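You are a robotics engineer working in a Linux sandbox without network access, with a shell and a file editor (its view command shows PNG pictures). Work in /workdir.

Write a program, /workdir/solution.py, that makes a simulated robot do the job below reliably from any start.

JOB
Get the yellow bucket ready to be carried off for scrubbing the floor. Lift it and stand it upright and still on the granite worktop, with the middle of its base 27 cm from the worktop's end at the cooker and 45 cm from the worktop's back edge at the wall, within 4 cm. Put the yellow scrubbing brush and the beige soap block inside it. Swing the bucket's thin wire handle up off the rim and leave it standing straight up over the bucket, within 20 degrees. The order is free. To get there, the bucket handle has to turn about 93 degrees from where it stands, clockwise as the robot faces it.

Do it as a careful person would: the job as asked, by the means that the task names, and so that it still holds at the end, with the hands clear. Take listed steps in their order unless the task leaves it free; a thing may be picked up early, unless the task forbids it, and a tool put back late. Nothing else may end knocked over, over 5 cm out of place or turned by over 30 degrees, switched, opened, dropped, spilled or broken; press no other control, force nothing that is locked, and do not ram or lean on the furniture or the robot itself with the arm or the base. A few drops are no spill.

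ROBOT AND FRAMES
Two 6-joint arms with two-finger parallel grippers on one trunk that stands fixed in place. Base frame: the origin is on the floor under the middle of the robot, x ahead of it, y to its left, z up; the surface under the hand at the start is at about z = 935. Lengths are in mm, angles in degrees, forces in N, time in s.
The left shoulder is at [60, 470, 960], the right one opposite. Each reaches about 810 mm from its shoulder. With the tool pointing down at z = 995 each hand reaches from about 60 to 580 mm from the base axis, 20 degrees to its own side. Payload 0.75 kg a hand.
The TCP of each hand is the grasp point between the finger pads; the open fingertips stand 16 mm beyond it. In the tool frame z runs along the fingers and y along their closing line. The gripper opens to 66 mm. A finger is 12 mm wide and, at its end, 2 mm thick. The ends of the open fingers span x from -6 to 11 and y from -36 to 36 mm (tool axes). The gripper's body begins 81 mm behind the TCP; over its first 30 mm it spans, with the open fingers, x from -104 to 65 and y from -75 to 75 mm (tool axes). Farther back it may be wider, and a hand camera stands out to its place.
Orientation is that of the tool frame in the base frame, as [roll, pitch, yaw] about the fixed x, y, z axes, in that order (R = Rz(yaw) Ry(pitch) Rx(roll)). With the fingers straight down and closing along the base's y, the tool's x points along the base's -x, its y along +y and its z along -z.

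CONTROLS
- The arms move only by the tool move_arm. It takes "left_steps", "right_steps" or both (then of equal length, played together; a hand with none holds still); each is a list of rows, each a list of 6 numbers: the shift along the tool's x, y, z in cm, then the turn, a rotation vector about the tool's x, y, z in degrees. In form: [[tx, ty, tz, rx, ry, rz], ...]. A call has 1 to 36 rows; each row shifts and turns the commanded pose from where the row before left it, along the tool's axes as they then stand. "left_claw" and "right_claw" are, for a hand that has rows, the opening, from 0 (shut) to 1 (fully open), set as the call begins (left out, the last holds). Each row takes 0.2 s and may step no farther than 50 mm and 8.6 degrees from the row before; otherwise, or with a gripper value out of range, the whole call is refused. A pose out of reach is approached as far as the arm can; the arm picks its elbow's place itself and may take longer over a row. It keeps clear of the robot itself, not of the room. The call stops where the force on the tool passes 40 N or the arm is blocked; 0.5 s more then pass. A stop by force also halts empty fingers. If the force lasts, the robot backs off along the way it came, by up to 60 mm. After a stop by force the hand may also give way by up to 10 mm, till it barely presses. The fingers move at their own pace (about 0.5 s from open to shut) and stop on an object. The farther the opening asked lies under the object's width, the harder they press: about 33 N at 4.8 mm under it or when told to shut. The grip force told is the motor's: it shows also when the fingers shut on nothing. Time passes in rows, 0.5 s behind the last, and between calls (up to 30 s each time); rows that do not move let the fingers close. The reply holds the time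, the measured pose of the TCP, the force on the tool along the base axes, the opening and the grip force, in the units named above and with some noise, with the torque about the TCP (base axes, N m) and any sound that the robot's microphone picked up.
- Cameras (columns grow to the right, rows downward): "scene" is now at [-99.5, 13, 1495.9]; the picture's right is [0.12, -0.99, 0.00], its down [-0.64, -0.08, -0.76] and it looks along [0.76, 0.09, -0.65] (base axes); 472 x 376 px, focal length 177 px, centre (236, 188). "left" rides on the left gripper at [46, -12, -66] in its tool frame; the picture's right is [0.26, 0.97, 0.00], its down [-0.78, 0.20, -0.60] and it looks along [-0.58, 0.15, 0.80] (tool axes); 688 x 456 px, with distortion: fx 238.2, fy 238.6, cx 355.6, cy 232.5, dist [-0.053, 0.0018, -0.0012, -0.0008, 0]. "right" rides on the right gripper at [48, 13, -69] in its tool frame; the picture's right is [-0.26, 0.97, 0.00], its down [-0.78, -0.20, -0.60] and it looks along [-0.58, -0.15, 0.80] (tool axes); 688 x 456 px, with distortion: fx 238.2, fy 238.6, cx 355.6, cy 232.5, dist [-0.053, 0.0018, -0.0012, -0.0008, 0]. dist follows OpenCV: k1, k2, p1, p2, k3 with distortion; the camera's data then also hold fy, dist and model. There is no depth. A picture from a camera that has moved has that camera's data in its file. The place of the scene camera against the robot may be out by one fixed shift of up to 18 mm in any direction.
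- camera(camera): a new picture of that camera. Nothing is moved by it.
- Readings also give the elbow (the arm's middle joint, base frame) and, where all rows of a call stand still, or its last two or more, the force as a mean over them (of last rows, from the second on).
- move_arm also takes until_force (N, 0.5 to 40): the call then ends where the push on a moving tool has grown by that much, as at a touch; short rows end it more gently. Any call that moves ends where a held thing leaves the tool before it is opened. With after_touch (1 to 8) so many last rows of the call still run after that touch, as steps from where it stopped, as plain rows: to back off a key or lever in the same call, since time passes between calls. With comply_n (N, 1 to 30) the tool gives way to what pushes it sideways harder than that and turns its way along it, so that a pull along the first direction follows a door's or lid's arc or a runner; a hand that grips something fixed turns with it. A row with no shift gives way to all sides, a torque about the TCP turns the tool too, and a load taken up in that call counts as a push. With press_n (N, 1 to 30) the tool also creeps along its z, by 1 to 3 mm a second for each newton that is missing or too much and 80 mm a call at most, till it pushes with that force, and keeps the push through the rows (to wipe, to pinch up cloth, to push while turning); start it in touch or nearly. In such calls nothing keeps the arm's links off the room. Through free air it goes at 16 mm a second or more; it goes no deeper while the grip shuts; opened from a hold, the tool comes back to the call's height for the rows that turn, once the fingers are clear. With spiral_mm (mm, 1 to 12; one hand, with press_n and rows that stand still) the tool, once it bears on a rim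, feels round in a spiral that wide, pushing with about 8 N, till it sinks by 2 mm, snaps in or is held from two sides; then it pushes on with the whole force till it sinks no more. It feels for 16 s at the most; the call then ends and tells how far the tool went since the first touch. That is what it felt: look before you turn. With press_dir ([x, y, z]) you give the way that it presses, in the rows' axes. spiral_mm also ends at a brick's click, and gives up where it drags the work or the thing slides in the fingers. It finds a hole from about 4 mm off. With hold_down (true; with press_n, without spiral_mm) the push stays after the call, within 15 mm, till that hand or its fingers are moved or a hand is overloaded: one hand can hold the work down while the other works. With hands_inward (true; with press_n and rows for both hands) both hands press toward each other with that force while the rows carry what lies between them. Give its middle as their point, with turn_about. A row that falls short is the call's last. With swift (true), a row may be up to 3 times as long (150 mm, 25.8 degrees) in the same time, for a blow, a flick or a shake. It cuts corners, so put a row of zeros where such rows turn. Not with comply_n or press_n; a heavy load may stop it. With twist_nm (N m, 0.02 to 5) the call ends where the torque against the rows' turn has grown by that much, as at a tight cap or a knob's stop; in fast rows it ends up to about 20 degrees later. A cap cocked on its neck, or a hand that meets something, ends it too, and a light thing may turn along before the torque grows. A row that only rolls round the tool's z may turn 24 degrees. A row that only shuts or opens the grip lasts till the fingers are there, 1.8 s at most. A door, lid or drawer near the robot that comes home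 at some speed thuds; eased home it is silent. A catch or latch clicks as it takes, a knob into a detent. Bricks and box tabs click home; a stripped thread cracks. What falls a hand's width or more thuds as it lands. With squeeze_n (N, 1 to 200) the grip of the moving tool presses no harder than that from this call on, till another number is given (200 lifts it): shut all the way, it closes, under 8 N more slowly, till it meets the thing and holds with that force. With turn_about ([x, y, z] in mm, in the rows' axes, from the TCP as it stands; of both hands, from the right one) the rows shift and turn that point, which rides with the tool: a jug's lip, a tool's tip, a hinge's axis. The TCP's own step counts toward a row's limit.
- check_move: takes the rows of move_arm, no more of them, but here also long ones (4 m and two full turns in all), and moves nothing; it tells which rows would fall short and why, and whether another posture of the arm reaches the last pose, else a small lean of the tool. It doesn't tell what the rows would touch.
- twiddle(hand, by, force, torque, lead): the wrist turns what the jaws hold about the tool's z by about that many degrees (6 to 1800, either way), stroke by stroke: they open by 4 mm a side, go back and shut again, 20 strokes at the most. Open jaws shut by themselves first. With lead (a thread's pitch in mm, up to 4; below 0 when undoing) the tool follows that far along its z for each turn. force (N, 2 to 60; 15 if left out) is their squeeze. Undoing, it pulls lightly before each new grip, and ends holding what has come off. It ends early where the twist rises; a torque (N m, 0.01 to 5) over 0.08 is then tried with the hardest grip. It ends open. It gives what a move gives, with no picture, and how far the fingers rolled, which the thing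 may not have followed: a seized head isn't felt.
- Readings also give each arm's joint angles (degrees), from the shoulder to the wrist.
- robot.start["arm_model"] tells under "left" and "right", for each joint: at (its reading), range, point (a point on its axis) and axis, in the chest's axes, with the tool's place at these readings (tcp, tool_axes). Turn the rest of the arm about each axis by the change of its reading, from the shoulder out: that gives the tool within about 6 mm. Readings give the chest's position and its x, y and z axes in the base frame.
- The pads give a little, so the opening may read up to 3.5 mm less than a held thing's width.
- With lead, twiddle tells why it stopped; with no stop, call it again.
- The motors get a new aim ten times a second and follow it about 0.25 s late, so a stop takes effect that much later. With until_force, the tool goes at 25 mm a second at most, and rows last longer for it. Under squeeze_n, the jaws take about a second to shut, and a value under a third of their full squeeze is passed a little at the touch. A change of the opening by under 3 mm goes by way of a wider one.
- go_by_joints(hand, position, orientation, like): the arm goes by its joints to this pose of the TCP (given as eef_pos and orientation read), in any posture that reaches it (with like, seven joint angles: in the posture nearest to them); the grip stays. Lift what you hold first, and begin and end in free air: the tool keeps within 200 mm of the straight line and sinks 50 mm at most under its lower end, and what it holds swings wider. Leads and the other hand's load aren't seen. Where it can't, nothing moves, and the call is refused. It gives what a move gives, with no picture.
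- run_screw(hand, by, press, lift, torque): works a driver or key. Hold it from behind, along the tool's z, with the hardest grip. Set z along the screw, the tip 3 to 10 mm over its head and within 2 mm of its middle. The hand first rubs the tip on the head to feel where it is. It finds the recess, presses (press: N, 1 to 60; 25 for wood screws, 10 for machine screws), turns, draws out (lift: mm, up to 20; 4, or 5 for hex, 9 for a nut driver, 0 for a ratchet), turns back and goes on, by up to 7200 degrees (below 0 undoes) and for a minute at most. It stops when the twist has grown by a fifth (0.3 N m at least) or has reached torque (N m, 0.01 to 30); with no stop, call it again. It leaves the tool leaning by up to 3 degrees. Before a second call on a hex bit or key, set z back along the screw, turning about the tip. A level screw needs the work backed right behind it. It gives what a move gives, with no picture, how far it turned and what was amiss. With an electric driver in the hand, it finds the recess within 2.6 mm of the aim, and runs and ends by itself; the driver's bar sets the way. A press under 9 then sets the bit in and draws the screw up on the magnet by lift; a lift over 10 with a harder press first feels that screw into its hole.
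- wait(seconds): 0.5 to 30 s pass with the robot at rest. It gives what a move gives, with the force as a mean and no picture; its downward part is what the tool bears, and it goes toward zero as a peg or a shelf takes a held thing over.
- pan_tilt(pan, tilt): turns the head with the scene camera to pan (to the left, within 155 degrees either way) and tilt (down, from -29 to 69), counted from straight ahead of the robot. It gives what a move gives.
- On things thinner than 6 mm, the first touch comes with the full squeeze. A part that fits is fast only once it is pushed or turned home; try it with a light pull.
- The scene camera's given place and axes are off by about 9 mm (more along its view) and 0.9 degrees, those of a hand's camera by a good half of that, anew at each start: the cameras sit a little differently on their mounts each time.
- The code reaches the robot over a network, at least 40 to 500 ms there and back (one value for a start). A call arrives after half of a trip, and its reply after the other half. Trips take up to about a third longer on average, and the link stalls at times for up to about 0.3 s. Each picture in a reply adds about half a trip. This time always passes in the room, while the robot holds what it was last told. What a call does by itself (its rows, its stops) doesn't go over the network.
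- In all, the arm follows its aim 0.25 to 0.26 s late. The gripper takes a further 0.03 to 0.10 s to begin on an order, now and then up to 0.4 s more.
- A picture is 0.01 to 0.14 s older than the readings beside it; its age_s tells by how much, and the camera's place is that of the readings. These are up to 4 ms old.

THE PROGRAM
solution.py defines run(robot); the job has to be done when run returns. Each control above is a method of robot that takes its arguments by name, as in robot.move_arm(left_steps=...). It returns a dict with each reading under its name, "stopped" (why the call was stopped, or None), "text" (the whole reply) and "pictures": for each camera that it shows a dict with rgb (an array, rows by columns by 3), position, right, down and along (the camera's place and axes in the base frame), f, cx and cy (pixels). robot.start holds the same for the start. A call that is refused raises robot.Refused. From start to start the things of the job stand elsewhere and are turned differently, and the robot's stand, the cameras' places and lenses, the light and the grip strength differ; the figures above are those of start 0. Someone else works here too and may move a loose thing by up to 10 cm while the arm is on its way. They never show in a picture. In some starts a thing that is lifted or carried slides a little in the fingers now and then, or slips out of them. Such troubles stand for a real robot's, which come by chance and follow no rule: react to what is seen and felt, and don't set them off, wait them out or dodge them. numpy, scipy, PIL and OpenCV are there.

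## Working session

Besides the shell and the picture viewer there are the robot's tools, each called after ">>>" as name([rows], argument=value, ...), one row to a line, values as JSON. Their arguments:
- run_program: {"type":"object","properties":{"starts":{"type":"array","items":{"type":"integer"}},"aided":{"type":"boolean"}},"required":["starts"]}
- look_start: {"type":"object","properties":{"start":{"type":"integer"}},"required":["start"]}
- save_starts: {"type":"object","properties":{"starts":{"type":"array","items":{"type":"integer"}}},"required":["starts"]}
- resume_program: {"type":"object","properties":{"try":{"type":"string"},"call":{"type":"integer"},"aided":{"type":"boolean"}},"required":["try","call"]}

Start 0 reads:
time: 0.0
left_eef_pos: [300.3, 470.3, 1158.1]
left_orientation: [-179.9, -0.4, 179.9]
left_wrist_force: [0.3, 0.0, 0.0]
left_torque: [-0.01, 0.02, -0.01]
left_gripper_width: 65.9
left_gripper_force: 0.0
left_joint angles: [-0.1, -19.2, 0.0, 90.8, 0.1, 108.9, -0.3]
left_elbow: [17.0, 469.9, 1263.0]
right_eef_pos: [300.5, -469.7, 1158.7]
right_orientation: [179.9, -0.2, 179.8]
right_wrist_force: [0.1, 0.1, -0.4]
right_torque: [0.03, 0.06, 0.01]
right_gripper_width: 65.9
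right_gripper_force: 0.1
right_joint angles: [0.0, -19.3, 0.0, 90.7, 0.1, 108.9, 0.1]
right_elbow: [16.8, -469.8, 1263.2]
chest position: [0.0, -0.0, 960.0]
chest axes: [[1.0, 0.0, 0.0], [0.0, 1.0, 0.0], [0.0, 0.0, 1.0]]
head pan, tilt: [6.9, 40.4]
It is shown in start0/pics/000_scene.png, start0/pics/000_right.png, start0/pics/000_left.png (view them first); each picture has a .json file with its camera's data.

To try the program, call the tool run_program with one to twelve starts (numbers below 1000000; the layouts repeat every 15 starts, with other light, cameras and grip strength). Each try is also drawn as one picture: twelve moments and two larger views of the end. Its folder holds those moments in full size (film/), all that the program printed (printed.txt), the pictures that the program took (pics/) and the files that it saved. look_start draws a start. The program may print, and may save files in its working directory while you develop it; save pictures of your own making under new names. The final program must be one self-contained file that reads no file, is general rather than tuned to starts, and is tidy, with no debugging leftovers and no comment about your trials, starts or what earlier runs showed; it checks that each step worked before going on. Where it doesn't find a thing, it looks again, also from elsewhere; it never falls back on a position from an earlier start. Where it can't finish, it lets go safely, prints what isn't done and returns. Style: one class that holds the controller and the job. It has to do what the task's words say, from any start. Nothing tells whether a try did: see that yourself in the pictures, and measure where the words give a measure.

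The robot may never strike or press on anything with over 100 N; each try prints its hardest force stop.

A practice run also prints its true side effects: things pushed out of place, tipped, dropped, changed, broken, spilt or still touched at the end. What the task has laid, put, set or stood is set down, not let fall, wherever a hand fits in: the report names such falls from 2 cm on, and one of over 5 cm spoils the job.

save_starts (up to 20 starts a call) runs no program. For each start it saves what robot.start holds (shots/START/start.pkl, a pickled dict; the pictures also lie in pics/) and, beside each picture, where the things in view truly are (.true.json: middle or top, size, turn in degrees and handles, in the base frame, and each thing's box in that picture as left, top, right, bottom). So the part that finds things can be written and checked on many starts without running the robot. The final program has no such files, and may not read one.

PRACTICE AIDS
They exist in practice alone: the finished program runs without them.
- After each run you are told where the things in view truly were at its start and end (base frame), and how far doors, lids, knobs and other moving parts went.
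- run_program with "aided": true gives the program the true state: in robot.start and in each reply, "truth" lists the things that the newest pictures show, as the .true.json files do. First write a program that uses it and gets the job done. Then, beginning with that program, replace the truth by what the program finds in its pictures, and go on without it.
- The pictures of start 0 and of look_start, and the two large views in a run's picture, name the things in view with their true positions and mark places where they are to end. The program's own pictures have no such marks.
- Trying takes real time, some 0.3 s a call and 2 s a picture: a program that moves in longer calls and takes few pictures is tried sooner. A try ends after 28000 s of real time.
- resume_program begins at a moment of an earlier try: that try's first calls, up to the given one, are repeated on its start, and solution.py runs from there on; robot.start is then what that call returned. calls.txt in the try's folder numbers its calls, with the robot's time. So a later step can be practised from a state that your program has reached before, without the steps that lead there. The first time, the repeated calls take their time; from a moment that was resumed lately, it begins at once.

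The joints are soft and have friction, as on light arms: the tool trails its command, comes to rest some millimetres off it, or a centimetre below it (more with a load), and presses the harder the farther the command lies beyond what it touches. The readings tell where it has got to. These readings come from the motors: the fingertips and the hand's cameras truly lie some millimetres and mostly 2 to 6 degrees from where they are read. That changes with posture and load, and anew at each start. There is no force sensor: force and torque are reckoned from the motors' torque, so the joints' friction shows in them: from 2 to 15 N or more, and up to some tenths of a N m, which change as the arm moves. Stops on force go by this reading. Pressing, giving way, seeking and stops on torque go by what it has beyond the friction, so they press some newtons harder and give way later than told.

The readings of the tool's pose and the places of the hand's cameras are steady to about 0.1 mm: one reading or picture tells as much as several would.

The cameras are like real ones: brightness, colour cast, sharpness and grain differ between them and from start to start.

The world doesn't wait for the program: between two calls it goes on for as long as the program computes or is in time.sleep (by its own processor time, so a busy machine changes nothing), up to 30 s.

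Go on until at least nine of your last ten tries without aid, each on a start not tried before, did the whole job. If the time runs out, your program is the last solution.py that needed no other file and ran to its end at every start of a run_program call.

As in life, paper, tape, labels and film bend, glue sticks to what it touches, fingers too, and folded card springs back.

```bash
cd /workdir; ls -laR . | head -50; cat start0/pics/*.json; nproc; python3 -V; pip list 2>/dev/null | head -60
```

```text
.:
total 16
drwxr-xr-x  4 agent agent 4096 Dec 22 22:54 .
drwxr-xr-x 22 root  root  4096 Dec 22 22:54 ..
drwxr-xr-x  2 agent agent 4096 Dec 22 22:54 pics
drwxr-xr-x  3 agent agent 4096 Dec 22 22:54 start0

./pics:
total 8
drwxr-xr-x 2 agent agent 4096 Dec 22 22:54 .
drwxr-xr-x 4 agent agent 4096 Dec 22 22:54 ..

./start0:
total 12
drwxr-xr-x 3 agent agent 4096 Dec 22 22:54 .
drwxr-xr-x 4 agent agent 4096 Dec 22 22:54 ..
drwxr-xr-x 2 agent agent 4096 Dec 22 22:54 pics

./start0/pics:
total 1348
drwxr-xr-x 2 agent agent   4096 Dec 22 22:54 .
drwxr-xr-x 3 agent agent   4096 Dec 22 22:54 ..
-rw-r--r-- 1 agent agent    275 Jan  1  1970 000_left.json
-rw-r--r-- 1 agent agent 504306 Jan  1  1970 000_left.png
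-rw-r--r-- 1 agent agent    277 Jan  1  1970 000_right.json
-rw-r--r-- 1 agent agent 491132 Jan  1  1970 000_right.png
-rw-r--r-- 1 agent agent    194 Jan  1  1970 000_scene.json
-rw-r--r-- 1 agent agent 356813 Jan  1  1970 000_scene.png
{"position": [255.6, 457.9, 1224.0], "right": [-0.2545, 0.9671, 0.0018], "down": [0.7812, 0.2044, 0.5898], "along": [0.5701, 0.1515, -0.8075], "f": 238.2, "cx": 355.6, "cy": 232.5, "fy": 238.6, "dist": [-0.053, 0.0018, -0.0012, -0.0008, 0], "model": "radial", "age_s": 0.033}{"position": [253.0, -457.4, 1228.5], "right": [0.2582, 0.9661, 0.0002], "down": [0.7782, -0.2081, 0.5924], "along": [0.5724, -0.1528, -0.8056], "f": 238.2, "cx": 355.6, "cy": 232.5, "fy": 238.6, "dist": [-0.053, 0.0018, -0.0012, -0.0008, 0], "model": "radial", "age_s": 0.045}{"position": [-99.5, 13.0, 1495.9], "right": [0.1201, -0.9928, 0.0], "down": [-0.6429, -0.0778, -0.762], "along": [0.7565, 0.0915, -0.6476], "f": 176.7, "cx": 236.0, "cy": 188.0, "age_s": 0.036}2
Python 3.13.15
```

View /workdir/start0/pics/000_scene.png

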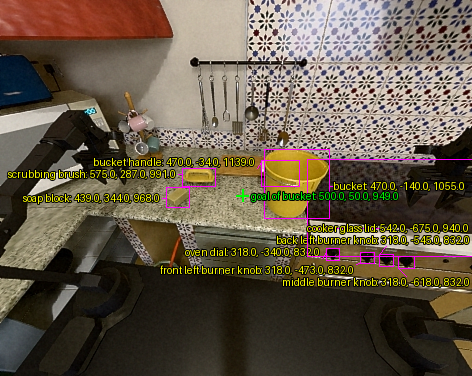

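View /workdir/start0/pics/000_right.png

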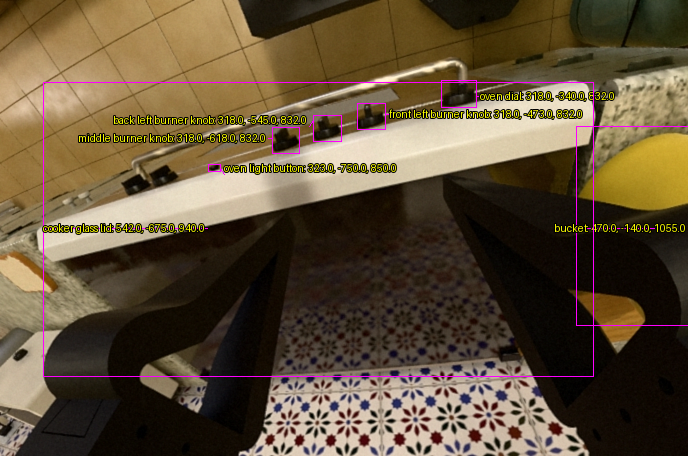

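View /workdir/start0/pics/000_left.png

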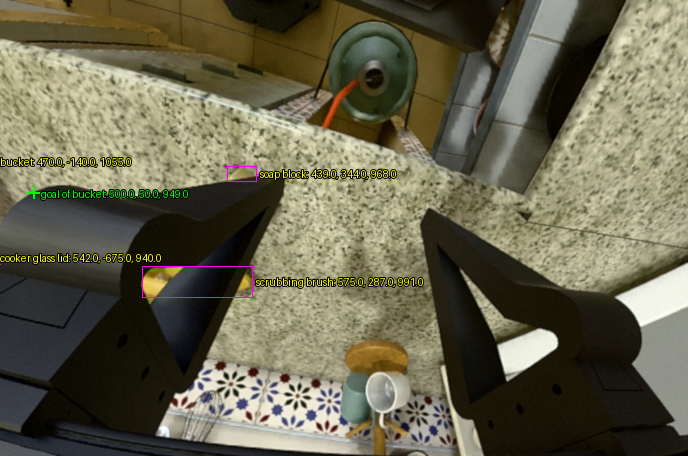

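>>> save_starts(starts=[0,1,2,3,4,5,6,7,8,9,10,11,12,13,14])

```text
shots/0: start.pkl, pics/000_scene.true.json, pics/000_right.true.json, pics/000_left.true.json
shots/1: start.pkl, pics/000_scene.true.json, pics/000_right.true.json, pics/000_left.true.json
shots/2: start.pkl, pics/000_scene.true.json, pics/000_right.true.json, pics/000_left.true.json
shots/3: start.pkl, pics/000_scene.true.json, pics/000_right.true.json, pics/000_left.true.json
shots/4: start.pkl, pics/000_scene.true.json, pics/000_right.true.json, pics/000_left.true.json
shots/5: start.pkl, pics/000_scene.true.json, pics/000_right.true.json, pics/000_left.true.json
shots/6: start.pkl, pics/000_scene.true.json, pics/000_right.true.json, pics/000_left.true.json
shots/7: start.pkl, pics/000_scene.true.json, pics/000_right.true.json, pics/000_left.true.json
shots/8: start.pkl, pics/000_scene.true.json, pics/000_right.true.json, pics/000_left.true.json
shots/9: start.pkl, pics/000_scene.true.json, pics/000_right.true.json, pics/000_left.true.json
shots/10: start.pkl, pics/000_scene.true.json, pics/000_right.true.json, pics/000_left.true.json
shots/11: start.pkl, pics/000_scene.true.json, pics/000_right.true.json, pics/000_left.true.json
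shots/12: start.pkl, pics/000_scene.true.json, pics/000_right.true.json, pics/000_left.true.json
shots/13: start.pkl, pics/000_scene.true.json, pics/000_right.true.json, pics/000_left.true.json
shots/14: start.pkl, pics/000_scene.true.json, pics/000_right.true.json, pics/000_left.true.json
```

```bash
cd /workdir; ls -R shots/0; cat shots/0/pics/000_scene.true.json; echo; python3 -c "
import pickle
s=pickle.load(open('shots/0/start.pkl','rb'))
for k,v in s.items():
    if k=='pictures':
        for c,p in v.items(): print(c,{a:(b if a!='rgb' else b.shape) for a,b in p.items()})
    else: print(k,':',v)
"; python3 -c "
import cv2,scipy,numpy,PIL; print(cv2.__version__,scipy.__version__,numpy.__version__,PIL.__version__)
import matplotlib"
```

```text
shots/0:
pics
start.pkl

shots/0/pics:
000_left.json
000_left.png
000_left.true.json
000_right.json
000_right.png
000_right.true.json
000_scene.json
000_scene.png
000_scene.true.json
{"time_s": 0.0, "things": [{"name": "bucket", "centre": [470.0, -140.0, 1055.0], "size": [224.0, 221.0, 212.0], "yaw": 180.0, "tilt": 0, "foot_top_z": [949.0, 1161.0], "box": [264, 149, 329, 218]}, {"name": "far worktop", "top": [510.0, 170.0, 949.0], "size": [720.0, 320.0], "yaw": -90.0}, {"name": "scrubbing brush", "centre": [575.0, 287.0, 991.0], "size": [163.0, 63.0, 84.0], "yaw": 91.0, "tilt": 0, "foot_top_z": [949.0, 1033.0], "handles": [[575.0, 277.0, 1024.0]], "box": [182, 168, 215, 186]}, {"name": "soap block", "centre": [439.0, 344.0, 968.0], "size": [85.0, 55.0, 38.0], "yaw": -25.0, "tilt": 0, "foot_top_z": [949.0, 987.0], "box": [166, 187, 189, 207]}, {"name": "bucket handle", "centre": [470.0, -34.0, 1139.0], "handles": [[470.0, -23.0, 1139.0]], "moves": "turns", "axis": [-1.0, 0.0, 0.0], "pivot": [470.0, -140.0, 1145.0], "now": 93.0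, "shut_open": [93.0, -93.0], "box": [261, 160, 299, 186]}, {"name": "front left burner knob", "centre": [318.0, -473.0, 832.0], "handles": [[309.0, -473.0, 832.0]], "moves": "turns", "axis": [1.0, 0.0, 0.0], "pivot": [329.0, -473.0, 832.0], "now": 0.0, "shut_open": [0.0, 180.0], "box": [360, 252, 374, 263]}, {"name": "back left burner knob", "centre": [318.0, -545.0, 832.0], "handles": [[309.0, -545.0, 832.0]], "moves": "turns", "axis": [1.0, 0.0, 0.0], "pivot": [329.0, -545.0, 832.0], "now": 0.0, "shut_open": [0.0, 180.0], "box": [379, 254, 393, 266]}, {"name": "oven dial", "centre": [318.0, -340.0, 832.0], "handles": [[309.0, -340.0, 832.0]], "moves": "turns", "axis": [1.0, 0.0, 0.0], "pivot": [329.0, -340.0, 832.0], "now": 0.0, "shut_open": [0.0, 240.0], "box": [326, 248, 339, 260]}, {"name": "middle burner knob", "centre": [318.0, -618.0, 832.0], "handles": [[309.0, -618.0, 832.0]], "moves": "turns", "axis": [1.0, 0.0, 0.0], "pivot": [329.0, -618.0, 832.0], "now": 0.0, "shut_open": [0.0, 180.0], "box": [398, 256, 414, 268]}, {"name": "cooker glass lid", "centre": [542.0, -675.0, 940.0], "handles": [[330.0, -675.0, 925.0]], "moves": "turns", "axis": [0.0, 1.0, 0.0], "pivot": [880.0, -675.0, 950.0], "now": -0.0, "shut_open": [0.0, 90.0], "box": [307, 159, 472, 256]}, {"name": "oven light button", "centre": [323.0, -750.0, 850.0], "handles": [[321.0, -750.0, 850.0]], "moves": "slides", "axis": [1.0, 0.0, 0.0], "now": -0.0, "shut_open": [0.0, 3.0]}]}
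stopped : None
text : time: 0.0
left_eef_pos: [300.3, 470.3, 1158.1]
left_orientation: [-179.9, -0.4, 179.9]
left_wrist_force: [0.3, 0.0, 0.0]
left_torque: [-0.01, 0.02, -0.01]
left_gripper_width: 65.9
left_gripper_force: 0.0
left_joint angles: [-0.1, -19.2, 0.0, 90.8, 0.1, 108.9, -0.3]
left_elbow: [17.0, 469.9, 1263.0]
right_eef_pos: [300.5, -469.7, 1158.7]
right_orientation: [179.9, -0.2, 179.8]
right_wrist_force: [0.1, 0.1, -0.4]
right_torque: [0.03, 0.06, 0.01]
right_gripper_width: 65.9
right_gripper_force: 0.1
right_joint angles: [0.0, -19.3, 0.0, 90.7, 0.1, 108.9, 0.1]
right_elbow: [16.8, -469.8, 1263.2]
chest position: [0.0, -0.0, 960.0]
chest axes: [[1.0, 0.0, 0.0], [0.0, 1.0, 0.0], [0.0, 0.0, 1.0]]
head pan, tilt: [6.9, 40.4]
time : 0.0
left_eef_pos : [300.3, 470.3, 1158.1]
left_orientation : [-179.9, -0.4, 179.9]
left_wrist_force : [0.3, 0.0, 0.0]
left_torque : [-0.01, 0.02, -0.01]
left_gripper_width : 65.9
left_gripper_force : 0.0
left_joint angles : [-0.1, -19.2, 0.0, 90.8, 0.1, 108.9, -0.3]
left_elbow : [17.0, 469.9, 1263.0]
right_eef_pos : [300.5, -469.7, 1158.7]
right_orientation : [179.9, -0.2, 179.8]
right_wrist_force : [0.1, 0.1, -0.4]
right_torque : [0.03, 0.06, 0.01]
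right_gripper_width : 65.9
right_gripper_force : 0.1
right_joint angles : [0.0, -19.3, 0.0, 90.7, 0.1, 108.9, 0.1]
right_elbow : [16.8, -469.8, 1263.2]
chest position : [0.0, -0.0, 960.0]
chest axes : [[1.0, 0.0, 0.0], [0.0, 1.0, 0.0], [0.0, 0.0, 1.0]]
head pan, tilt : [6.9, 40.4]
scene {'position': array([ -99.5,   13. , 1495.9]), 'right': array([ 0.1201, -0.9928,  0.    ]), 'down': array([-0.6429, -0.0778, -0.762 ]), 'along': array([ 0.7565,  0.0915, -0.6476]), 'f': 176.7, 'cx': 236.0, 'cy': 188.0, 'age_s': 0.036, 'rgb': (376, 472, 3)}
right {'position': array([ 253. , -457.4, 1228.5]), 'right': array([2.582e-01, 9.661e-01, 2.000e-04]), 'down': array([ 0.7782, -0.2081,  0.5924]), 'along': array([ 0.5724, -0.1528, -0.8056]), 'f': 238.2, 'cx': 355.6, 'cy': 232.5, 'fy': 238.6, 'dist': array([-0.053 ,  0.0018, -0.0012, -0.0008,  0.    ]), 'model': 'radial', 'age_s': 0.045, 'rgb': (456, 688, 3)}
left {'position': array([ 255.6,  457.9, 1224. ]), 'right': array([-0.2545,  0.9671,  0.0018]), 'down': array([0.7812, 0.2044, 0.5898]), 'along': array([ 0.5701,  0.1515, -0.8075]), 'f': 238.2, 'cx': 355.6, 'cy': 232.5, 'fy': 238.6, 'dist': array([-0.053 ,  0.0018, -0.0012, -0.0008,  0.    ]), 'model': 'radial', 'age_s': 0.033, 'rgb': (456, 688, 3)}
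arm_model : {'left': {'at': [-0.1, -19.23, 0.0, 90.8, 0.06, 108.91, -0.26], 'range': [[-175.0, 175.0], [-104.0, 70.0], [0.0, 0.0], [2.0, 178.0], [-175.0, 175.0], [-105.0, 126.0], [-175.0, 175.0]], 'point': [[60.0, 470.0, -48.0], [60.0, 470.0, 0.0], [60.0, 470.0, 0.0], [17.4, 469.9, 302.9], [207.2, 470.3, 366.1], [302.0, 470.4, 397.7], [301.2, 470.3, 293.0]], 'axis': [[0.0, 0.0, -1.0], [-0.0018, 1.0, 0.0], [0.0, 0.0, 0.0], [-0.0018, 1.0, 0.0], [-0.9487, -0.0017, -0.3162], [-0.0015, 1.0, -0.0009], [0.0083, 0.0009, 1.0]], 'slides': [False, False, False, False, False, False, False], 'tcp': [300.4, 470.2, 198.0], 'tool_axes': [[-1.0, 0.0023, 0.0075], [0.0023, 1.0, -0.001], [-0.0075, -0.0009, -1.0]]}, 'right': {'at': [-0.02, -19.31, 0.0, 90.71, 0.07, 108.88, 0.13], 'range': [[-175.0, 175.0], [-104.0, 70.0], [0.0, 0.0], [2.0, 178.0], [-175.0, 175.0], [-105.0, 126.0], [-175.0, 175.0]], 'point': [[60.0, -470.0, -48.1], [60.0, -470.0, 0.0], [60.0, -470.0, 0.0], [17.0, -470.0, 302.8], [206.6, -470.1, 366.6], [301.3, -470.1, 398.5], [300.8, -470.0, 293.8]], 'axis': [[0.0, 0.0, 1.0], [0.0004, 1.0, 0.0], [0.0, 0.0, 0.0], [0.0004, 1.0, 0.0], [0.9478, -0.0004, 0.319], [0.0, 1.0, 0.0011], [-0.0049, 0.0011, -1.0]], 'slides': [False, False, False, False, False, False, False], 'tcp': [300.4, -469.9, 198.8], 'tool_axes': [[-1.0, 0.003, 0.0041], [0.0031, 1.0, 0.0011], [-0.0041, 0.0011, -1.0]]}}
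4.12.0 1.16.1 2.3.5 12.3.0Traceback (most recent call last):
  File "<string>", line 3, in <module>
    import matplotlib
ModuleNotFoundError: No module named 'matplotlib'
```

```bash
cd /workdir; python3 -c "
import json,pickle
for i in range(15):
    t=json.load(open(f'shots/{i}/pics/000_scene.true.json'))
    s=pickle.load(open(f'shots/{i}/start.pkl','rb'))
    print('---',i,s['head pan, tilt'],s['left_eef_pos'],s['right_eef_pos'],s['chest position'], s['pictures']['scene']['position'], s['pictures']['scene']['f'], s['pictures']['left']['f'])
    for th in t['things']:
        if 'knob' in th['name'] or 'dial' in th['name'] or 'button' in th['name']: continue
        print('   ',{k:v for k,v in th.items() if k not in('box','moves')})
"
python3 -c "
from PIL import Image
W=Image.new('RGB',(472*4,376*4))
for i in range(15):
    W.paste(Image.open(f'/workdir/shots/{i}/pics/000_scene.png'),((i%4)*472,(i//4)*376))
W.save('/tmp/all.png')"
```

```text
--- 0 [6.9, 40.4] [300.3, 470.3, 1158.1] [300.5, -469.7, 1158.7] [0.0, -0.0, 960.0] [ -99.5   13.  1495.9] 176.7 238.2
    {'name': 'bucket', 'centre': [470.0, -140.0, 1055.0], 'size': [224.0, 221.0, 212.0], 'yaw': 180.0, 'tilt': 0, 'foot_top_z': [949.0, 1161.0]}
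    {'name': 'far worktop', 'top': [510.0, 170.0, 949.0], 'size': [720.0, 320.0], 'yaw': -90.0}
    {'name': 'scrubbing brush', 'centre': [575.0, 287.0, 991.0], 'size': [163.0, 63.0, 84.0], 'yaw': 91.0, 'tilt': 0, 'foot_top_z': [949.0, 1033.0], 'handles': [[575.0, 277.0, 1024.0]]}
    {'name': 'soap block', 'centre': [439.0, 344.0, 968.0], 'size': [85.0, 55.0, 38.0], 'yaw': -25.0, 'tilt': 0, 'foot_top_z': [949.0, 987.0]}
    {'name': 'bucket handle', 'centre': [470.0, -34.0, 1139.0], 'handles': [[470.0, -23.0, 1139.0]], 'axis': [-1.0, 0.0, 0.0], 'pivot': [470.0, -140.0, 1145.0], 'now': 93.0, 'shut_open': [93.0, -93.0]}
    {'name': 'cooker glass lid', 'centre': [542.0, -675.0, 940.0], 'handles': [[330.0, -675.0, 925.0]], 'axis': [0.0, 1.0, 0.0], 'pivot': [880.0, -675.0, 950.0], 'now': -0.0, 'shut_open': [0.0, 90.0]}
--- 1 [13.7, 39.5] [300.3, 470.3, 1157.5] [300.2, -469.9, 1158.3] [-0.1, 0.1, 960.2] [-101.    25.9 1497.5] 177.1 238.2
    {'name': 'bucket', 'centre': [543.0, -84.0, 1055.0], 'size': [224.0, 221.0, 212.0], 'yaw': -90.0, 'tilt': 0, 'foot_top_z': [949.0, 1161.0]}
    {'name': 'far worktop', 'top': [460.0, 170.0, 949.0], 'size': [720.0, 320.0], 'yaw': -90.0}
    {'name': 'scrubbing brush', 'centre': [543.0, 310.0, 991.0], 'size': [163.0, 63.0, 84.0], 'yaw': -1.0, 'tilt': 0, 'foot_top_z': [949.0, 1033.0], 'handles': [[533.0, 310.0, 1024.0]]}
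    {'name': 'soap block', 'centre': [385.0, 255.0, 968.0], 'size': [85.0, 55.0, 38.0], 'yaw': -176.0, 'tilt': 0, 'foot_top_z': [949.0, 987.0]}
    {'name': 'bucket handle', 'centre': [437.0, -85.0, 1139.0], 'handles': [[426.0, -85.0, 1139.0]], 'axis': [0.01, -1.0, 0.0], 'pivot': [543.0, -84.0, 1145.0], 'now': 93.0, 'shut_open': [93.0, -93.0]}
    {'name': 'cooker glass lid', 'centre': [492.0, -675.0, 940.0], 'handles': [[280.0, -675.0, 925.0]], 'axis': [0.0, 1.0, 0.0], 'pivot': [830.0, -675.0, 950.0], 'now': -0.0, 'shut_open': [0.0, 90.0]}
    {'name': 'coffee cup', 'centre': [692.0, 636.0, 1196.0], 'size': [100.0, 65.0, 70.0], 'yaw': 71.0, 'tilt': 75, 'foot_top_z': [1131.0, 1261.0]}
--- 2 [12.8, 36.0] [300.4, 469.9, 1157.8] [300.7, -470.4, 1158.4] [0.1, 0.0, 960.0] [ -97.4   24.9 1504.2] 191.5 238.2
    {'name': 'bucket', 'centre': [523.0, -45.0, 1055.0], 'size': [224.0, 221.0, 212.0], 'yaw': -74.0, 'tilt': 0, 'foot_top_z': [949.0, 1161.0]}
    {'name': 'far worktop', 'top': [510.0, 170.0, 949.0], 'size': [720.0, 320.0], 'yaw': -90.0}
    {'name': 'scrubbing brush', 'centre': [579.0, 289.0, 991.0], 'size': [163.0, 63.0, 84.0], 'yaw': -34.0, 'tilt': 0, 'foot_top_z': [949.0, 1033.0], 'handles': [[571.0, 294.0, 1024.0]]}
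    {'name': 'soap block', 'centre': [386.0, 355.0, 968.0], 'size': [85.0, 55.0, 38.0], 'yaw': 180.0, 'tilt': 0, 'foot_top_z': [949.0, 987.0]}
    {'name': 'bucket handle', 'centre': [421.0, -74.0, 1139.0], 'handles': [[411.0, -77.0, 1139.0]], 'axis': [0.27, -0.96, 0.0], 'pivot': [523.0, -45.0, 1145.0], 'now': 93.0, 'shut_open': [93.0, -93.0]}
    {'name': 'cooker glass lid', 'centre': [542.0, -675.0, 940.0], 'handles': [[330.0, -675.0, 925.0]], 'axis': [0.0, 1.0, 0.0], 'pivot': [880.0, -675.0, 950.0], 'now': -0.0, 'shut_open': [0.0, 90.0]}
--- 3 [6.7, 44.7] [300.5, 469.8, 1158.6] [300.7, -470.1, 1158.6] [-0.2, 0.0, 960.0] [-104.3   12.2 1487.8] 222.3 238.2
    {'name': 'bucket', 'centre': [479.0, -122.0, 1055.0], 'size': [224.0, 221.0, 212.0], 'yaw': 91.0, 'tilt': 0, 'foot_top_z': [949.0, 1161.0]}
    {'name': 'far worktop', 'top': [510.0, 170.0, 949.0], 'size': [720.0, 320.0], 'yaw': -90.0}
    {'name': 'scrubbing brush', 'centre': [527.0, 330.0, 991.0], 'size': [163.0, 63.0, 84.0], 'yaw': -162.0, 'tilt': 0, 'foot_top_z': [949.0, 1033.0], 'handles': [[536.0, 333.0, 1024.0]]}
    {'name': 'soap block', 'centre': [373.0, 265.0, 968.0], 'size': [85.0, 55.0, 38.0], 'yaw': -164.0, 'tilt': 0, 'foot_top_z': [949.0, 987.0]}
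    {'name': 'cooker glass lid', 'centre': [542.0, -675.0, 940.0], 'handles': [[330.0, -675.0, 925.0]], 'axis': [0.0, 1.0, 0.0], 'pivot': [880.0, -675.0, 950.0], 'now': -0.0, 'shut_open': [0.0, 90.0]}
--- 4 [12.3, 42.4] [300.5, 470.1, 1157.4] [300.4, -469.8, 1158.4] [-0.1, 0.0, 959.9] [-103.3   22.5 1492.1] 203.2 238.2
    {'name': 'bucket', 'centre': [503.0, -98.0, 1055.0], 'size': [224.0, 221.0, 212.0], 'yaw': 80.0, 'tilt': 0, 'foot_top_z': [949.0, 1161.0]}
    {'name': 'far worktop', 'top': [510.0, 170.0, 949.0], 'size': [720.0, 320.0], 'yaw': -90.0}
    {'name': 'scrubbing brush', 'centre': [652.0, 336.0, 991.0], 'size': [163.0, 63.0, 84.0], 'yaw': 25.0, 'tilt': 0, 'foot_top_z': [949.0, 1033.0], 'handles': [[643.0, 332.0, 1024.0]]}
    {'name': 'soap block', 'centre': [483.0, 268.0, 968.0], 'size': [85.0, 55.0, 38.0], 'yaw': -42.0, 'tilt': 0, 'foot_top_z': [949.0, 987.0]}
    {'name': 'cooker glass lid', 'centre': [542.0, -675.0, 940.0], 'handles': [[330.0, -675.0, 925.0]], 'axis': [0.0, 1.0, 0.0], 'pivot': [880.0, -675.0, 950.0], 'now': -0.0, 'shut_open': [0.0, 90.0]}
--- 5 [13.0, 46.9] [300.1, 470.0, 1158.0] [300.2, -470.3, 1158.6] [0.2, -0.1, 960.1] [-108.9   22.6 1483.8] 195.5 238.2
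    {'name': 'bucket', 'centre': [487.0, -47.0, 1055.0], 'size': [224.0, 221.0, 212.0], 'yaw': 7.0, 'tilt': 0, 'foot_top_z': [949.0, 1161.0]}
    {'name': 'far worktop', 'top': [510.0, 170.0, 949.0], 'size': [720.0, 320.0], 'yaw': -90.0}
    {'name': 'scrubbing brush', 'centre': [548.0, 410.0, 991.0], 'size': [163.0, 63.0, 84.0], 'yaw': 62.0, 'tilt': 0, 'foot_top_z': [949.0, 1033.0], 'handles': [[544.0, 402.0, 1024.0]]}
    {'name': 'soap block', 'centre': [406.0, 262.0, 968.0], 'size': [85.0, 55.0, 38.0], 'yaw': 145.0, 'tilt': 0, 'foot_top_z': [949.0, 987.0]}
    {'name': 'bucket handle', 'centre': [500.0, -152.0, 1139.0], 'handles': [[501.0, -163.0, 1139.0]], 'axis': [0.99, 0.12, 0.0], 'pivot': [487.0, -47.0, 1145.0], 'now': 93.0, 'shut_open': [93.0, -93.0]}
    {'name': 'cooker glass lid', 'centre': [542.0, -675.0, 940.0], 'handles': [[330.0, -675.0, 925.0]], 'axis': [0.0, 1.0, 0.0], 'pivot': [880.0, -675.0, 950.0], 'now': -0.0, 'shut_open': [0.0, 90.0]}
--- 6 [4.8, 40.1] [300.5, 469.7, 1158.2] [300.6, -470.1, 1158.3] [0.2, 0.0, 960.0] [ -98.8    9.  1496.3] 197.7 238.2
    {'name': 'bucket', 'centre': [502.0, -136.0, 1055.0], 'size': [224.0, 221.0, 212.0], 'yaw': 80.0, 'tilt': 0, 'foot_top_z': [949.0, 1161.0]}
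    {'name': 'far worktop', 'top': [460.0, 120.0, 949.0], 'size': [720.0, 320.0], 'yaw': -90.0}
    {'name': 'scrubbing brush', 'centre': [571.0, 310.0, 991.0], 'size': [163.0, 63.0, 84.0], 'yaw': -116.0, 'tilt': 0, 'foot_top_z': [949.0, 1033.0], 'handles': [[576.0, 318.0, 1024.0]]}
    {'name': 'soap block', 'centre': [419.0, 319.0, 968.0], 'size': [85.0, 55.0, 38.0], 'yaw': -143.0, 'tilt': 0, 'foot_top_z': [949.0, 987.0]}
    {'name': 'bucket handle', 'centre': [607.0, -154.0, 1139.0], 'handles': [[617.0, -155.0, 1139.0]], 'axis': [0.17, 0.99, 0.0], 'pivot': [502.0, -136.0, 1145.0], 'now': 93.0, 'shut_open': [93.0, -93.0]}
    {'name': 'cooker glass lid', 'centre': [492.0, -725.0, 940.0], 'handles': [[280.0, -725.0, 925.0]], 'axis': [0.0, 1.0, 0.0], 'pivot': [830.0, -725.0, 950.0], 'now': -0.0, 'shut_open': [0.0, 90.0]}
    {'name': 'coffee cup', 'centre': [692.0, 586.0, 1196.0], 'size': [100.0, 65.0, 70.0], 'yaw': 71.0, 'tilt': 75, 'foot_top_z': [1131.0, 1261.0]}
    {'name': 'coffee cup', 'centre': [691.0, 619.0, 1051.0], 'size': [100.0, 65.0, 70.0], 'yaw': 7.0, 'tilt': 67, 'foot_top_z': [983.0, 1119.0]}
--- 7 [10.7, 49.3] [300.3, 470.2, 1158.0] [300.2, -470.3, 1158.2] [-0.1, -0.0, 960.2] [-110.9   18.1 1479.8] 179.4 238.2
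    {'name': 'bucket', 'centre': [381.0, -35.0, 1055.0], 'size': [224.0, 221.0, 212.0], 'yaw': 76.0, 'tilt': 0, 'foot_top_z': [949.0, 1161.0]}
    {'name': 'far worktop', 'top': [460.0, 220.0, 949.0], 'size': [720.0, 320.0], 'yaw': -90.0}
    {'name': 'scrubbing brush', 'centre': [505.0, 462.0, 991.0], 'size': [163.0, 63.0, 84.0], 'yaw': 56.0, 'tilt': 0, 'foot_top_z': [949.0, 1033.0], 'handles': [[500.0, 454.0, 1024.0]]}
    {'name': 'soap block', 'centre': [314.0, 333.0, 968.0], 'size': [85.0, 55.0, 38.0], 'yaw': -60.0, 'tilt': 0, 'foot_top_z': [949.0, 987.0]}
    {'name': 'cooker glass lid', 'centre': [492.0, -625.0, 940.0], 'handles': [[280.0, -625.0, 925.0]], 'axis': [0.0, 1.0, 0.0], 'pivot': [830.0, -625.0, 950.0], 'now': -0.0, 'shut_open': [0.0, 90.0]}
    {'name': 'coffee cup', 'centre': [692.0, 686.0, 1196.0], 'size': [100.0, 65.0, 70.0], 'yaw': 71.0, 'tilt': 75, 'foot_top_z': [1131.0, 1261.0]}
--- 8 [11.0, 42.5] [300.0, 470.2, 1158.4] [300.7, -469.6, 1158.3] [-0.1, -0.0, 959.9] [-103.    20.2 1491.9] 229.3 238.2
    {'name': 'bucket', 'centre': [490.0, -62.0, 1055.0], 'size': [224.0, 221.0, 212.0], 'yaw': 75.0, 'tilt': 0, 'foot_top_z': [949.0, 1161.0]}
    {'name': 'far worktop', 'top': [510.0, 170.0, 949.0], 'size': [720.0, 320.0], 'yaw': -90.0}
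    {'name': 'scrubbing brush', 'centre': [631.0, 372.0, 991.0], 'size': [163.0, 63.0, 84.0], 'yaw': -77.0, 'tilt': 0, 'foot_top_z': [949.0, 1033.0], 'handles': [[629.0, 381.0, 1024.0]]}
    {'name': 'soap block', 'centre': [429.0, 298.0, 968.0], 'size': [85.0, 55.0, 38.0], 'yaw': 18.0, 'tilt': 0, 'foot_top_z': [949.0, 987.0]}
    {'name': 'cooker glass lid', 'centre': [542.0, -675.0, 940.0], 'handles': [[330.0, -675.0, 925.0]], 'axis': [0.0, 1.0, 0.0], 'pivot': [880.0, -675.0, 950.0], 'now': -0.0, 'shut_open': [0.0, 90.0]}
--- 9 [12.9, 30.5] [300.3, 470.3, 1158.0] [300.6, -469.9, 1158.3] [0.0, 0.0, 960.0] [ -93.1   26.1 1515.3] 196.1 238.2
    {'name': 'bucket', 'centre': [464.0, -80.0, 1055.0], 'size': [224.0, 221.0, 212.0], 'yaw': -8.0, 'tilt': 0, 'foot_top_z': [949.0, 1161.0]}
    {'name': 'far worktop', 'top': [510.0, 170.0, 949.0], 'size': [720.0, 320.0], 'yaw': -90.0}
    {'name': 'scrubbing brush', 'centre': [660.0, 317.0, 991.0], 'size': [163.0, 63.0, 84.0], 'yaw': -172.0, 'tilt': 0, 'foot_top_z': [949.0, 1033.0], 'handles': [[670.0, 319.0, 1024.0]]}
    {'name': 'soap block', 'centre': [441.0, 295.0, 968.0], 'size': [85.0, 55.0, 38.0], 'yaw': -79.0, 'tilt': 0, 'foot_top_z': [949.0, 987.0]}
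    {'name': 'bucket handle', 'centre': [449.0, -185.0, 1139.0], 'handles': [[448.0, -195.0, 1139.0]], 'axis': [0.99, -0.14, 0.0], 'pivot': [464.0, -80.0, 1145.0], 'now': 93.0, 'shut_open': [93.0, -93.0]}
    {'name': 'cooker glass lid', 'centre': [542.0, -675.0, 940.0], 'handles': [[330.0, -675.0, 925.0]], 'axis': [0.0, 1.0, 0.0], 'pivot': [880.0, -675.0, 950.0], 'now': -0.0, 'shut_open': [0.0, 90.0]}
--- 10 [15.1, 39.0] [300.3, 470.2, 1158.4] [300.5, -469.9, 1158.5] [-0.1, -0.1, 959.9] [-101.3   28.6 1498.4] 210.9 238.2
    {'name': 'bucket', 'centre': [479.0, -55.0, 1055.0], 'size': [224.0, 221.0, 212.0], 'yaw': -160.0, 'tilt': 0, 'foot_top_z': [949.0, 1161.0]}
    {'name': 'far worktop', 'top': [460.0, 170.0, 949.0], 'size': [720.0, 320.0], 'yaw': -90.0}
    {'name': 'scrubbing brush', 'centre': [607.0, 391.0, 991.0], 'size': [163.0, 63.0, 84.0], 'yaw': -151.0, 'tilt': 0, 'foot_top_z': [949.0, 1033.0], 'handles': [[615.0, 395.0, 1024.0]]}
    {'name': 'soap block', 'centre': [371.0, 259.0, 968.0], 'size': [85.0, 55.0, 38.0], 'yaw': -159.0, 'tilt': 0, 'foot_top_z': [949.0, 987.0]}
    {'name': 'bucket handle', 'centre': [442.0, 45.0, 1139.0], 'handles': [[439.0, 54.0, 1139.0]], 'axis': [-0.94, -0.35, 0.0], 'pivot': [479.0, -55.0, 1145.0], 'now': 93.0, 'shut_open': [93.0, -93.0]}
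    {'name': 'cooker glass lid', 'centre': [492.0, -675.0, 940.0], 'handles': [[280.0, -675.0, 925.0]], 'axis': [0.0, 1.0, 0.0], 'pivot': [830.0, -675.0, 950.0], 'now': -0.0, 'shut_open': [0.0, 90.0]}
    {'name': 'coffee cup', 'centre': [692.0, 636.0, 1196.0], 'size': [100.0, 65.0, 70.0], 'yaw': 71.0, 'tilt': 75, 'foot_top_z': [1131.0, 1261.0]}
--- 11 [13.2, 35.3] [300.2, 469.7, 1158.0] [300.9, -470.0, 1158.3] [0.1, 0.1, 960.1] [ -97.    25.8 1505.6] 237.7 238.2
    {'name': 'bucket', 'centre': [510.0, -76.0, 1055.0], 'size': [224.0, 221.0, 212.0], 'yaw': -89.0, 'tilt': 0, 'foot_top_z': [949.0, 1161.0]}
    {'name': 'far worktop', 'top': [460.0, 120.0, 949.0], 'size': [720.0, 320.0], 'yaw': -90.0}
    {'name': 'scrubbing brush', 'centre': [528.0, 191.0, 991.0], 'size': [163.0, 63.0, 84.0], 'yaw': 164.0, 'tilt': 0, 'foot_top_z': [949.0, 1033.0], 'handles': [[537.0, 188.0, 1024.0]]}
    {'name': 'soap block', 'centre': [523.0, 306.0, 968.0], 'size': [85.0, 55.0, 38.0], 'yaw': -146.0, 'tilt': 0, 'foot_top_z': [949.0, 987.0]}
    {'name': 'bucket handle', 'centre': [404.0, -78.0, 1139.0], 'handles': [[393.0, -78.0, 1139.0]], 'axis': [0.02, -1.0, 0.0], 'pivot': [510.0, -76.0, 1145.0], 'now': 93.0, 'shut_open': [93.0, -93.0]}
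    {'name': 'cooker glass lid', 'centre': [492.0, -725.0, 940.0], 'handles': [[280.0, -725.0, 925.0]], 'axis': [0.0, 1.0, 0.0], 'pivot': [830.0, -725.0, 950.0], 'now': -0.0, 'shut_open': [0.0, 90.0]}
    {'name': 'coffee cup', 'centre': [692.0, 586.0, 1196.0], 'size': [100.0, 65.0, 70.0], 'yaw': 71.0, 'tilt': 75, 'foot_top_z': [1131.0, 1261.0]}
    {'name': 'coffee cup', 'centre': [691.0, 619.0, 1051.0], 'size': [100.0, 65.0, 70.0], 'yaw': 7.0, 'tilt': 67, 'foot_top_z': [983.0, 1119.0]}
--- 12 [10.4, 38.1] [300.4, 470.7, 1158.1] [300.7, -469.9, 1158.1] [0.2, 0.1, 960.0] [ -98.4   19.9 1500.1] 227.4 238.2
    {'name': 'bucket', 'centre': [476.0, -78.0, 1055.0], 'size': [224.0, 221.0, 212.0], 'yaw': 8.0, 'tilt': 0, 'foot_top_z': [949.0, 1161.0]}
    {'name': 'far worktop', 'top': [460.0, 220.0, 949.0], 'size': [720.0, 320.0], 'yaw': -90.0}
    {'name': 'scrubbing brush', 'centre': [520.0, 409.0, 991.0], 'size': [163.0, 63.0, 84.0], 'yaw': 161.0, 'tilt': 0, 'foot_top_z': [949.0, 1033.0], 'handles': [[529.0, 406.0, 1024.0]]}
    {'name': 'soap block', 'centre': [331.0, 386.0, 968.0], 'size': [85.0, 55.0, 38.0], 'yaw': -42.0, 'tilt': 0, 'foot_top_z': [949.0, 987.0]}
    {'name': 'bucket handle', 'centre': [491.0, -183.0, 1139.0], 'handles': [[492.0, -194.0, 1139.0]], 'axis': [0.99, 0.14, 0.0], 'pivot': [476.0, -78.0, 1145.0], 'now': 93.0, 'shut_open': [93.0, -93.0]}
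    {'name': 'cooker glass lid', 'centre': [492.0, -625.0, 940.0], 'handles': [[280.0, -625.0, 925.0]], 'axis': [0.0, 1.0, 0.0], 'pivot': [830.0, -625.0, 950.0], 'now': -0.0, 'shut_open': [0.0, 90.0]}
    {'name': 'coffee cup', 'centre': [692.0, 686.0, 1196.0], 'size': [100.0, 65.0, 70.0], 'yaw': 71.0, 'tilt': 75, 'foot_top_z': [1131.0, 1261.0]}
--- 13 [10.4, 43.3] [300.7, 470.3, 1158.3] [300.5, -470.4, 1158.2] [0.1, 0.0, 959.9] [-103.7   18.9 1490.3] 236.4 238.2
    {'name': 'bucket', 'centre': [479.0, -114.0, 1055.0], 'size': [224.0, 221.0, 212.0], 'yaw': -171.0, 'tilt': 0, 'foot_top_z': [949.0, 1161.0]}
    {'name': 'far worktop', 'top': [460.0, 170.0, 949.0], 'size': [720.0, 320.0], 'yaw': -90.0}
    {'name': 'scrubbing brush', 'centre': [491.0, 363.0, 991.0], 'size': [163.0, 63.0, 84.0], 'yaw': 79.0, 'tilt': 0, 'foot_top_z': [949.0, 1033.0], 'handles': [[490.0, 353.0, 1024.0]]}
    {'name': 'soap block', 'centre': [335.0, 333.0, 968.0], 'size': [85.0, 55.0, 38.0], 'yaw': -179.0, 'tilt': 0, 'foot_top_z': [949.0, 987.0]}
    {'name': 'bucket handle', 'centre': [462.0, -9.0, 1139.0], 'handles': [[460.0, 1.0, 1139.0]], 'axis': [-0.99, -0.16, 0.0], 'pivot': [479.0, -114.0, 1145.0], 'now': 93.0, 'shut_open': [93.0, -93.0]}
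    {'name': 'cooker glass lid', 'centre': [492.0, -675.0, 940.0], 'handles': [[280.0, -675.0, 925.0]], 'axis': [0.0, 1.0, 0.0], 'pivot': [830.0, -675.0, 950.0], 'now': -0.0, 'shut_open': [0.0, 90.0]}
    {'name': 'coffee cup', 'centre': [692.0, 636.0, 1196.0], 'size': [100.0, 65.0, 70.0], 'yaw': 71.0, 'tilt': 75, 'foot_top_z': [1131.0, 1261.0]}
--- 14 [15.2, 42.1] [300.4, 470.0, 1158.0] [300.3, -470.1, 1158.3] [0.1, -0.1, 960.1] [-104.3   27.8 1492.6] 186.1 238.2
    {'name': 'bucket', 'centre': [480.0, -69.0, 1055.0], 'size': [224.0, 221.0, 212.0], 'yaw': 90.0, 'tilt': 0, 'foot_top_z': [949.0, 1161.0]}
    {'name': 'far worktop', 'top': [510.0, 220.0, 949.0], 'size': [720.0, 320.0], 'yaw': -90.0}
    {'name': 'scrubbing brush', 'centre': [530.0, 324.0, 991.0], 'size': [163.0, 63.0, 84.0], 'yaw': 20.0, 'tilt': 0, 'foot_top_z': [949.0, 1033.0], 'handles': [[521.0, 321.0, 1024.0]]}
    {'name': 'soap block', 'centre': [392.0, 309.0, 968.0], 'size': [85.0, 55.0, 38.0], 'yaw': 84.0, 'tilt': 0, 'foot_top_z': [949.0, 987.0]}
    {'name': 'cooker glass lid', 'centre': [542.0, -625.0, 940.0], 'handles': [[330.0, -625.0, 925.0]], 'axis': [0.0, 1.0, 0.0], 'pivot': [880.0, -625.0, 950.0], 'now': -0.0, 'shut_open': [0.0, 90.0]}
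```

View /tmp/all.png

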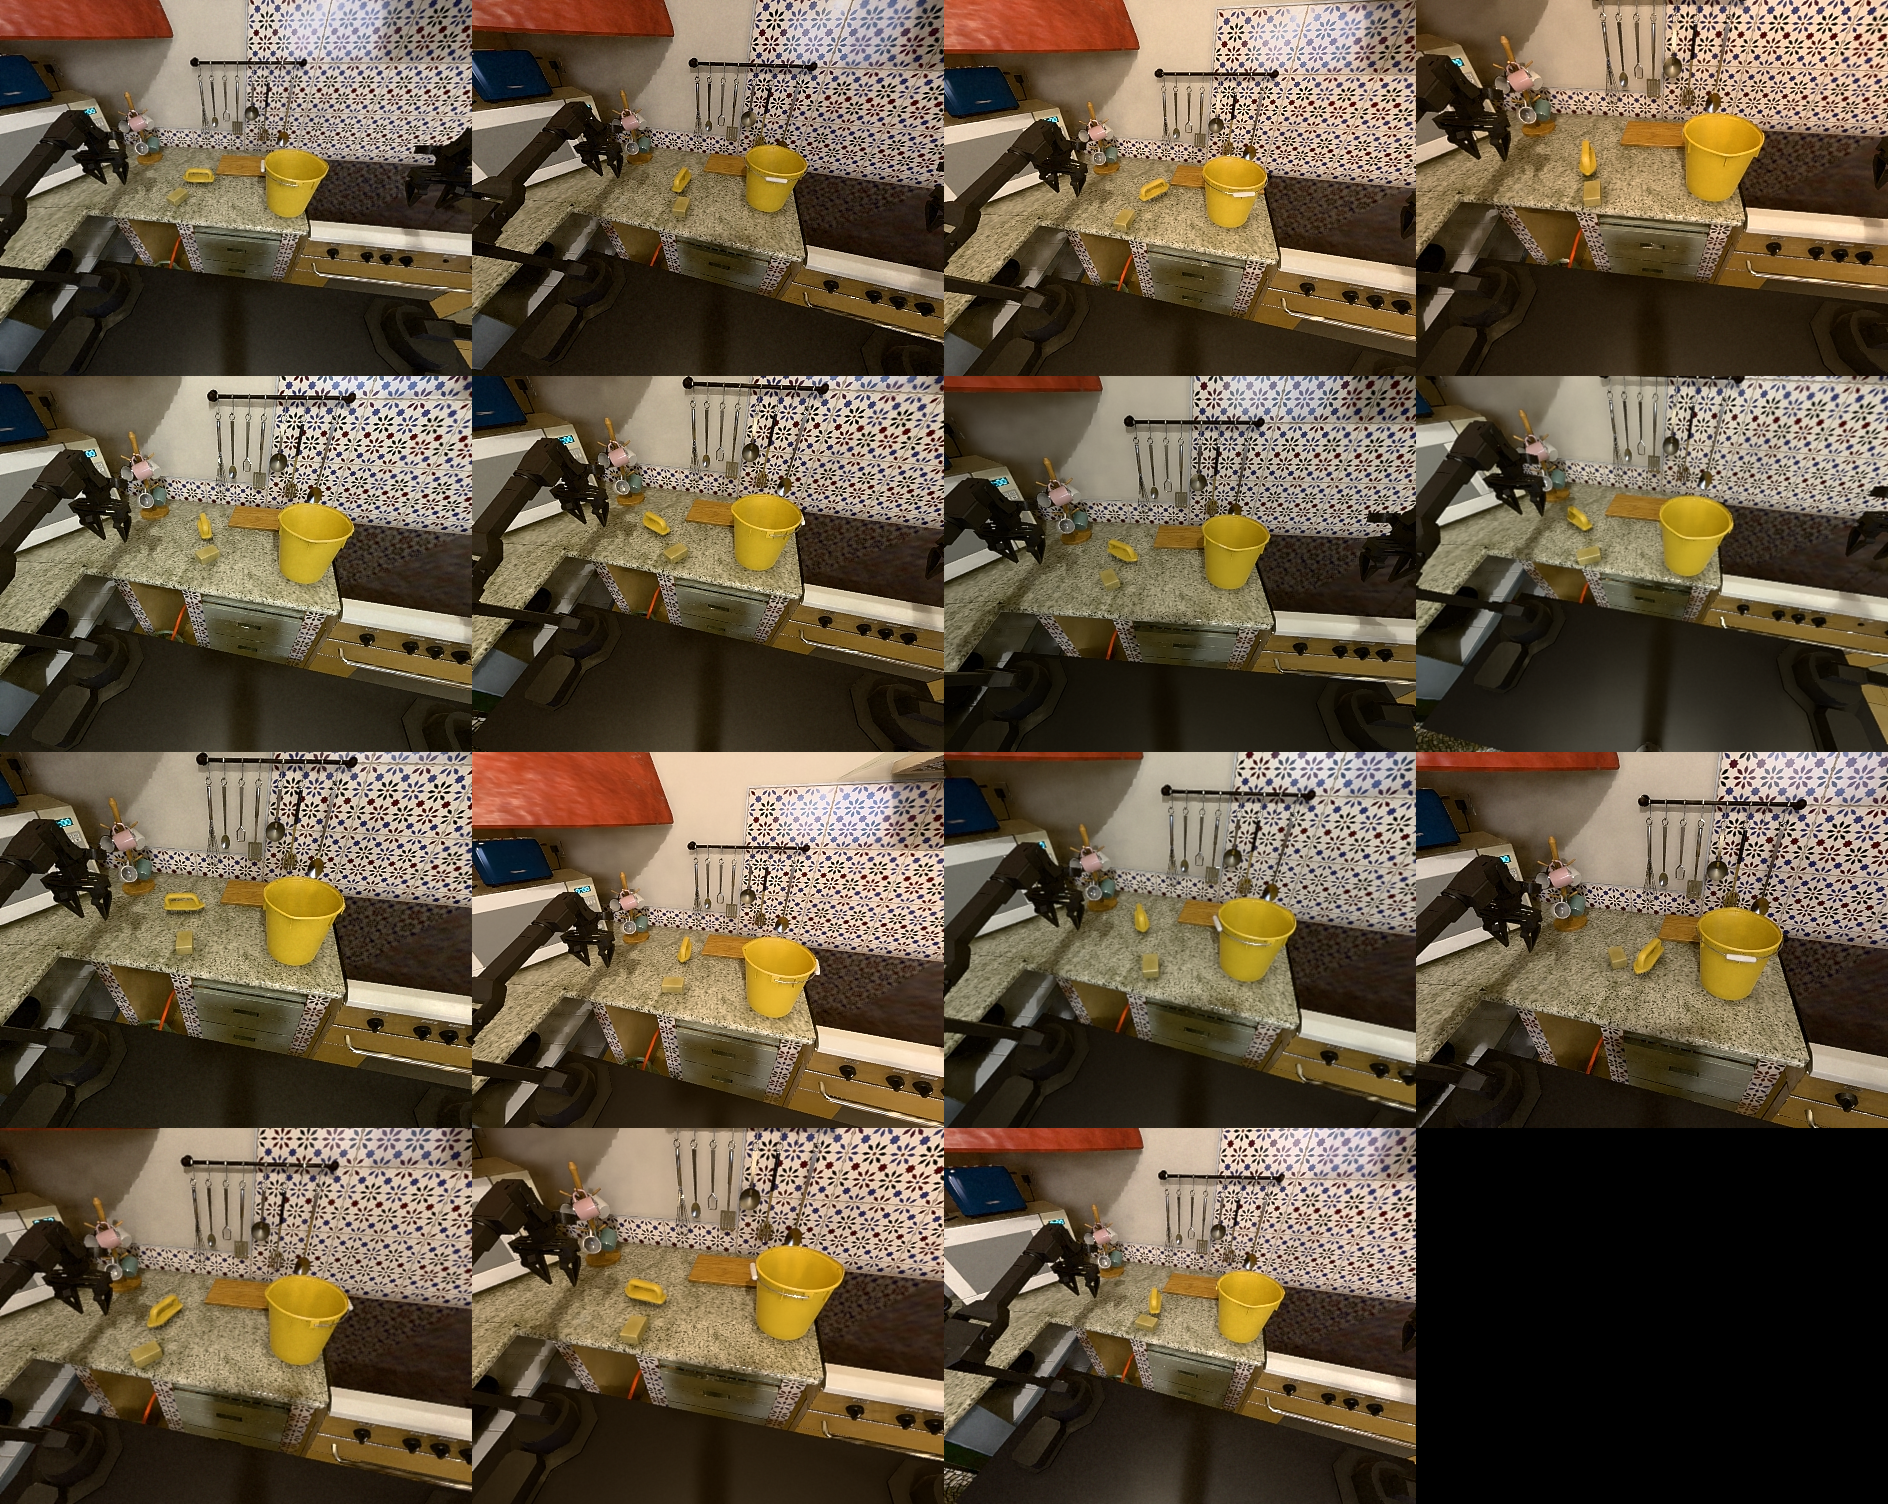

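```bash
cd /workdir; python3 -c "
from PIL import Image
import json
W=Image.new('RGB',(400*5,400*3))
for i in range(15):
    t=json.load(open(f'shots/{i}/pics/000_scene.true.json'))
    b=[x for x in t['things'] if x['name']=='bucket'][0]['box']
    cx,cy=(b[0]+b[2])//2,(b[1]+b[3])//2
    im=Image.open(f'/workdir/shots/{i}/pics/000_scene.png').crop((cx-60,cy-60,cx+60,cy+60)).resize((400,400),Image.BICUBIC)
    W.paste(im,((i%5)*400,(i//5)*400))
W.save('/tmp/all.png')
Image.open('shots/11/pics/000_scene.png').resize((472*3,376*3),Image.BICUBIC).save('/tmp/a.png')"
```

```text
(no output)
```

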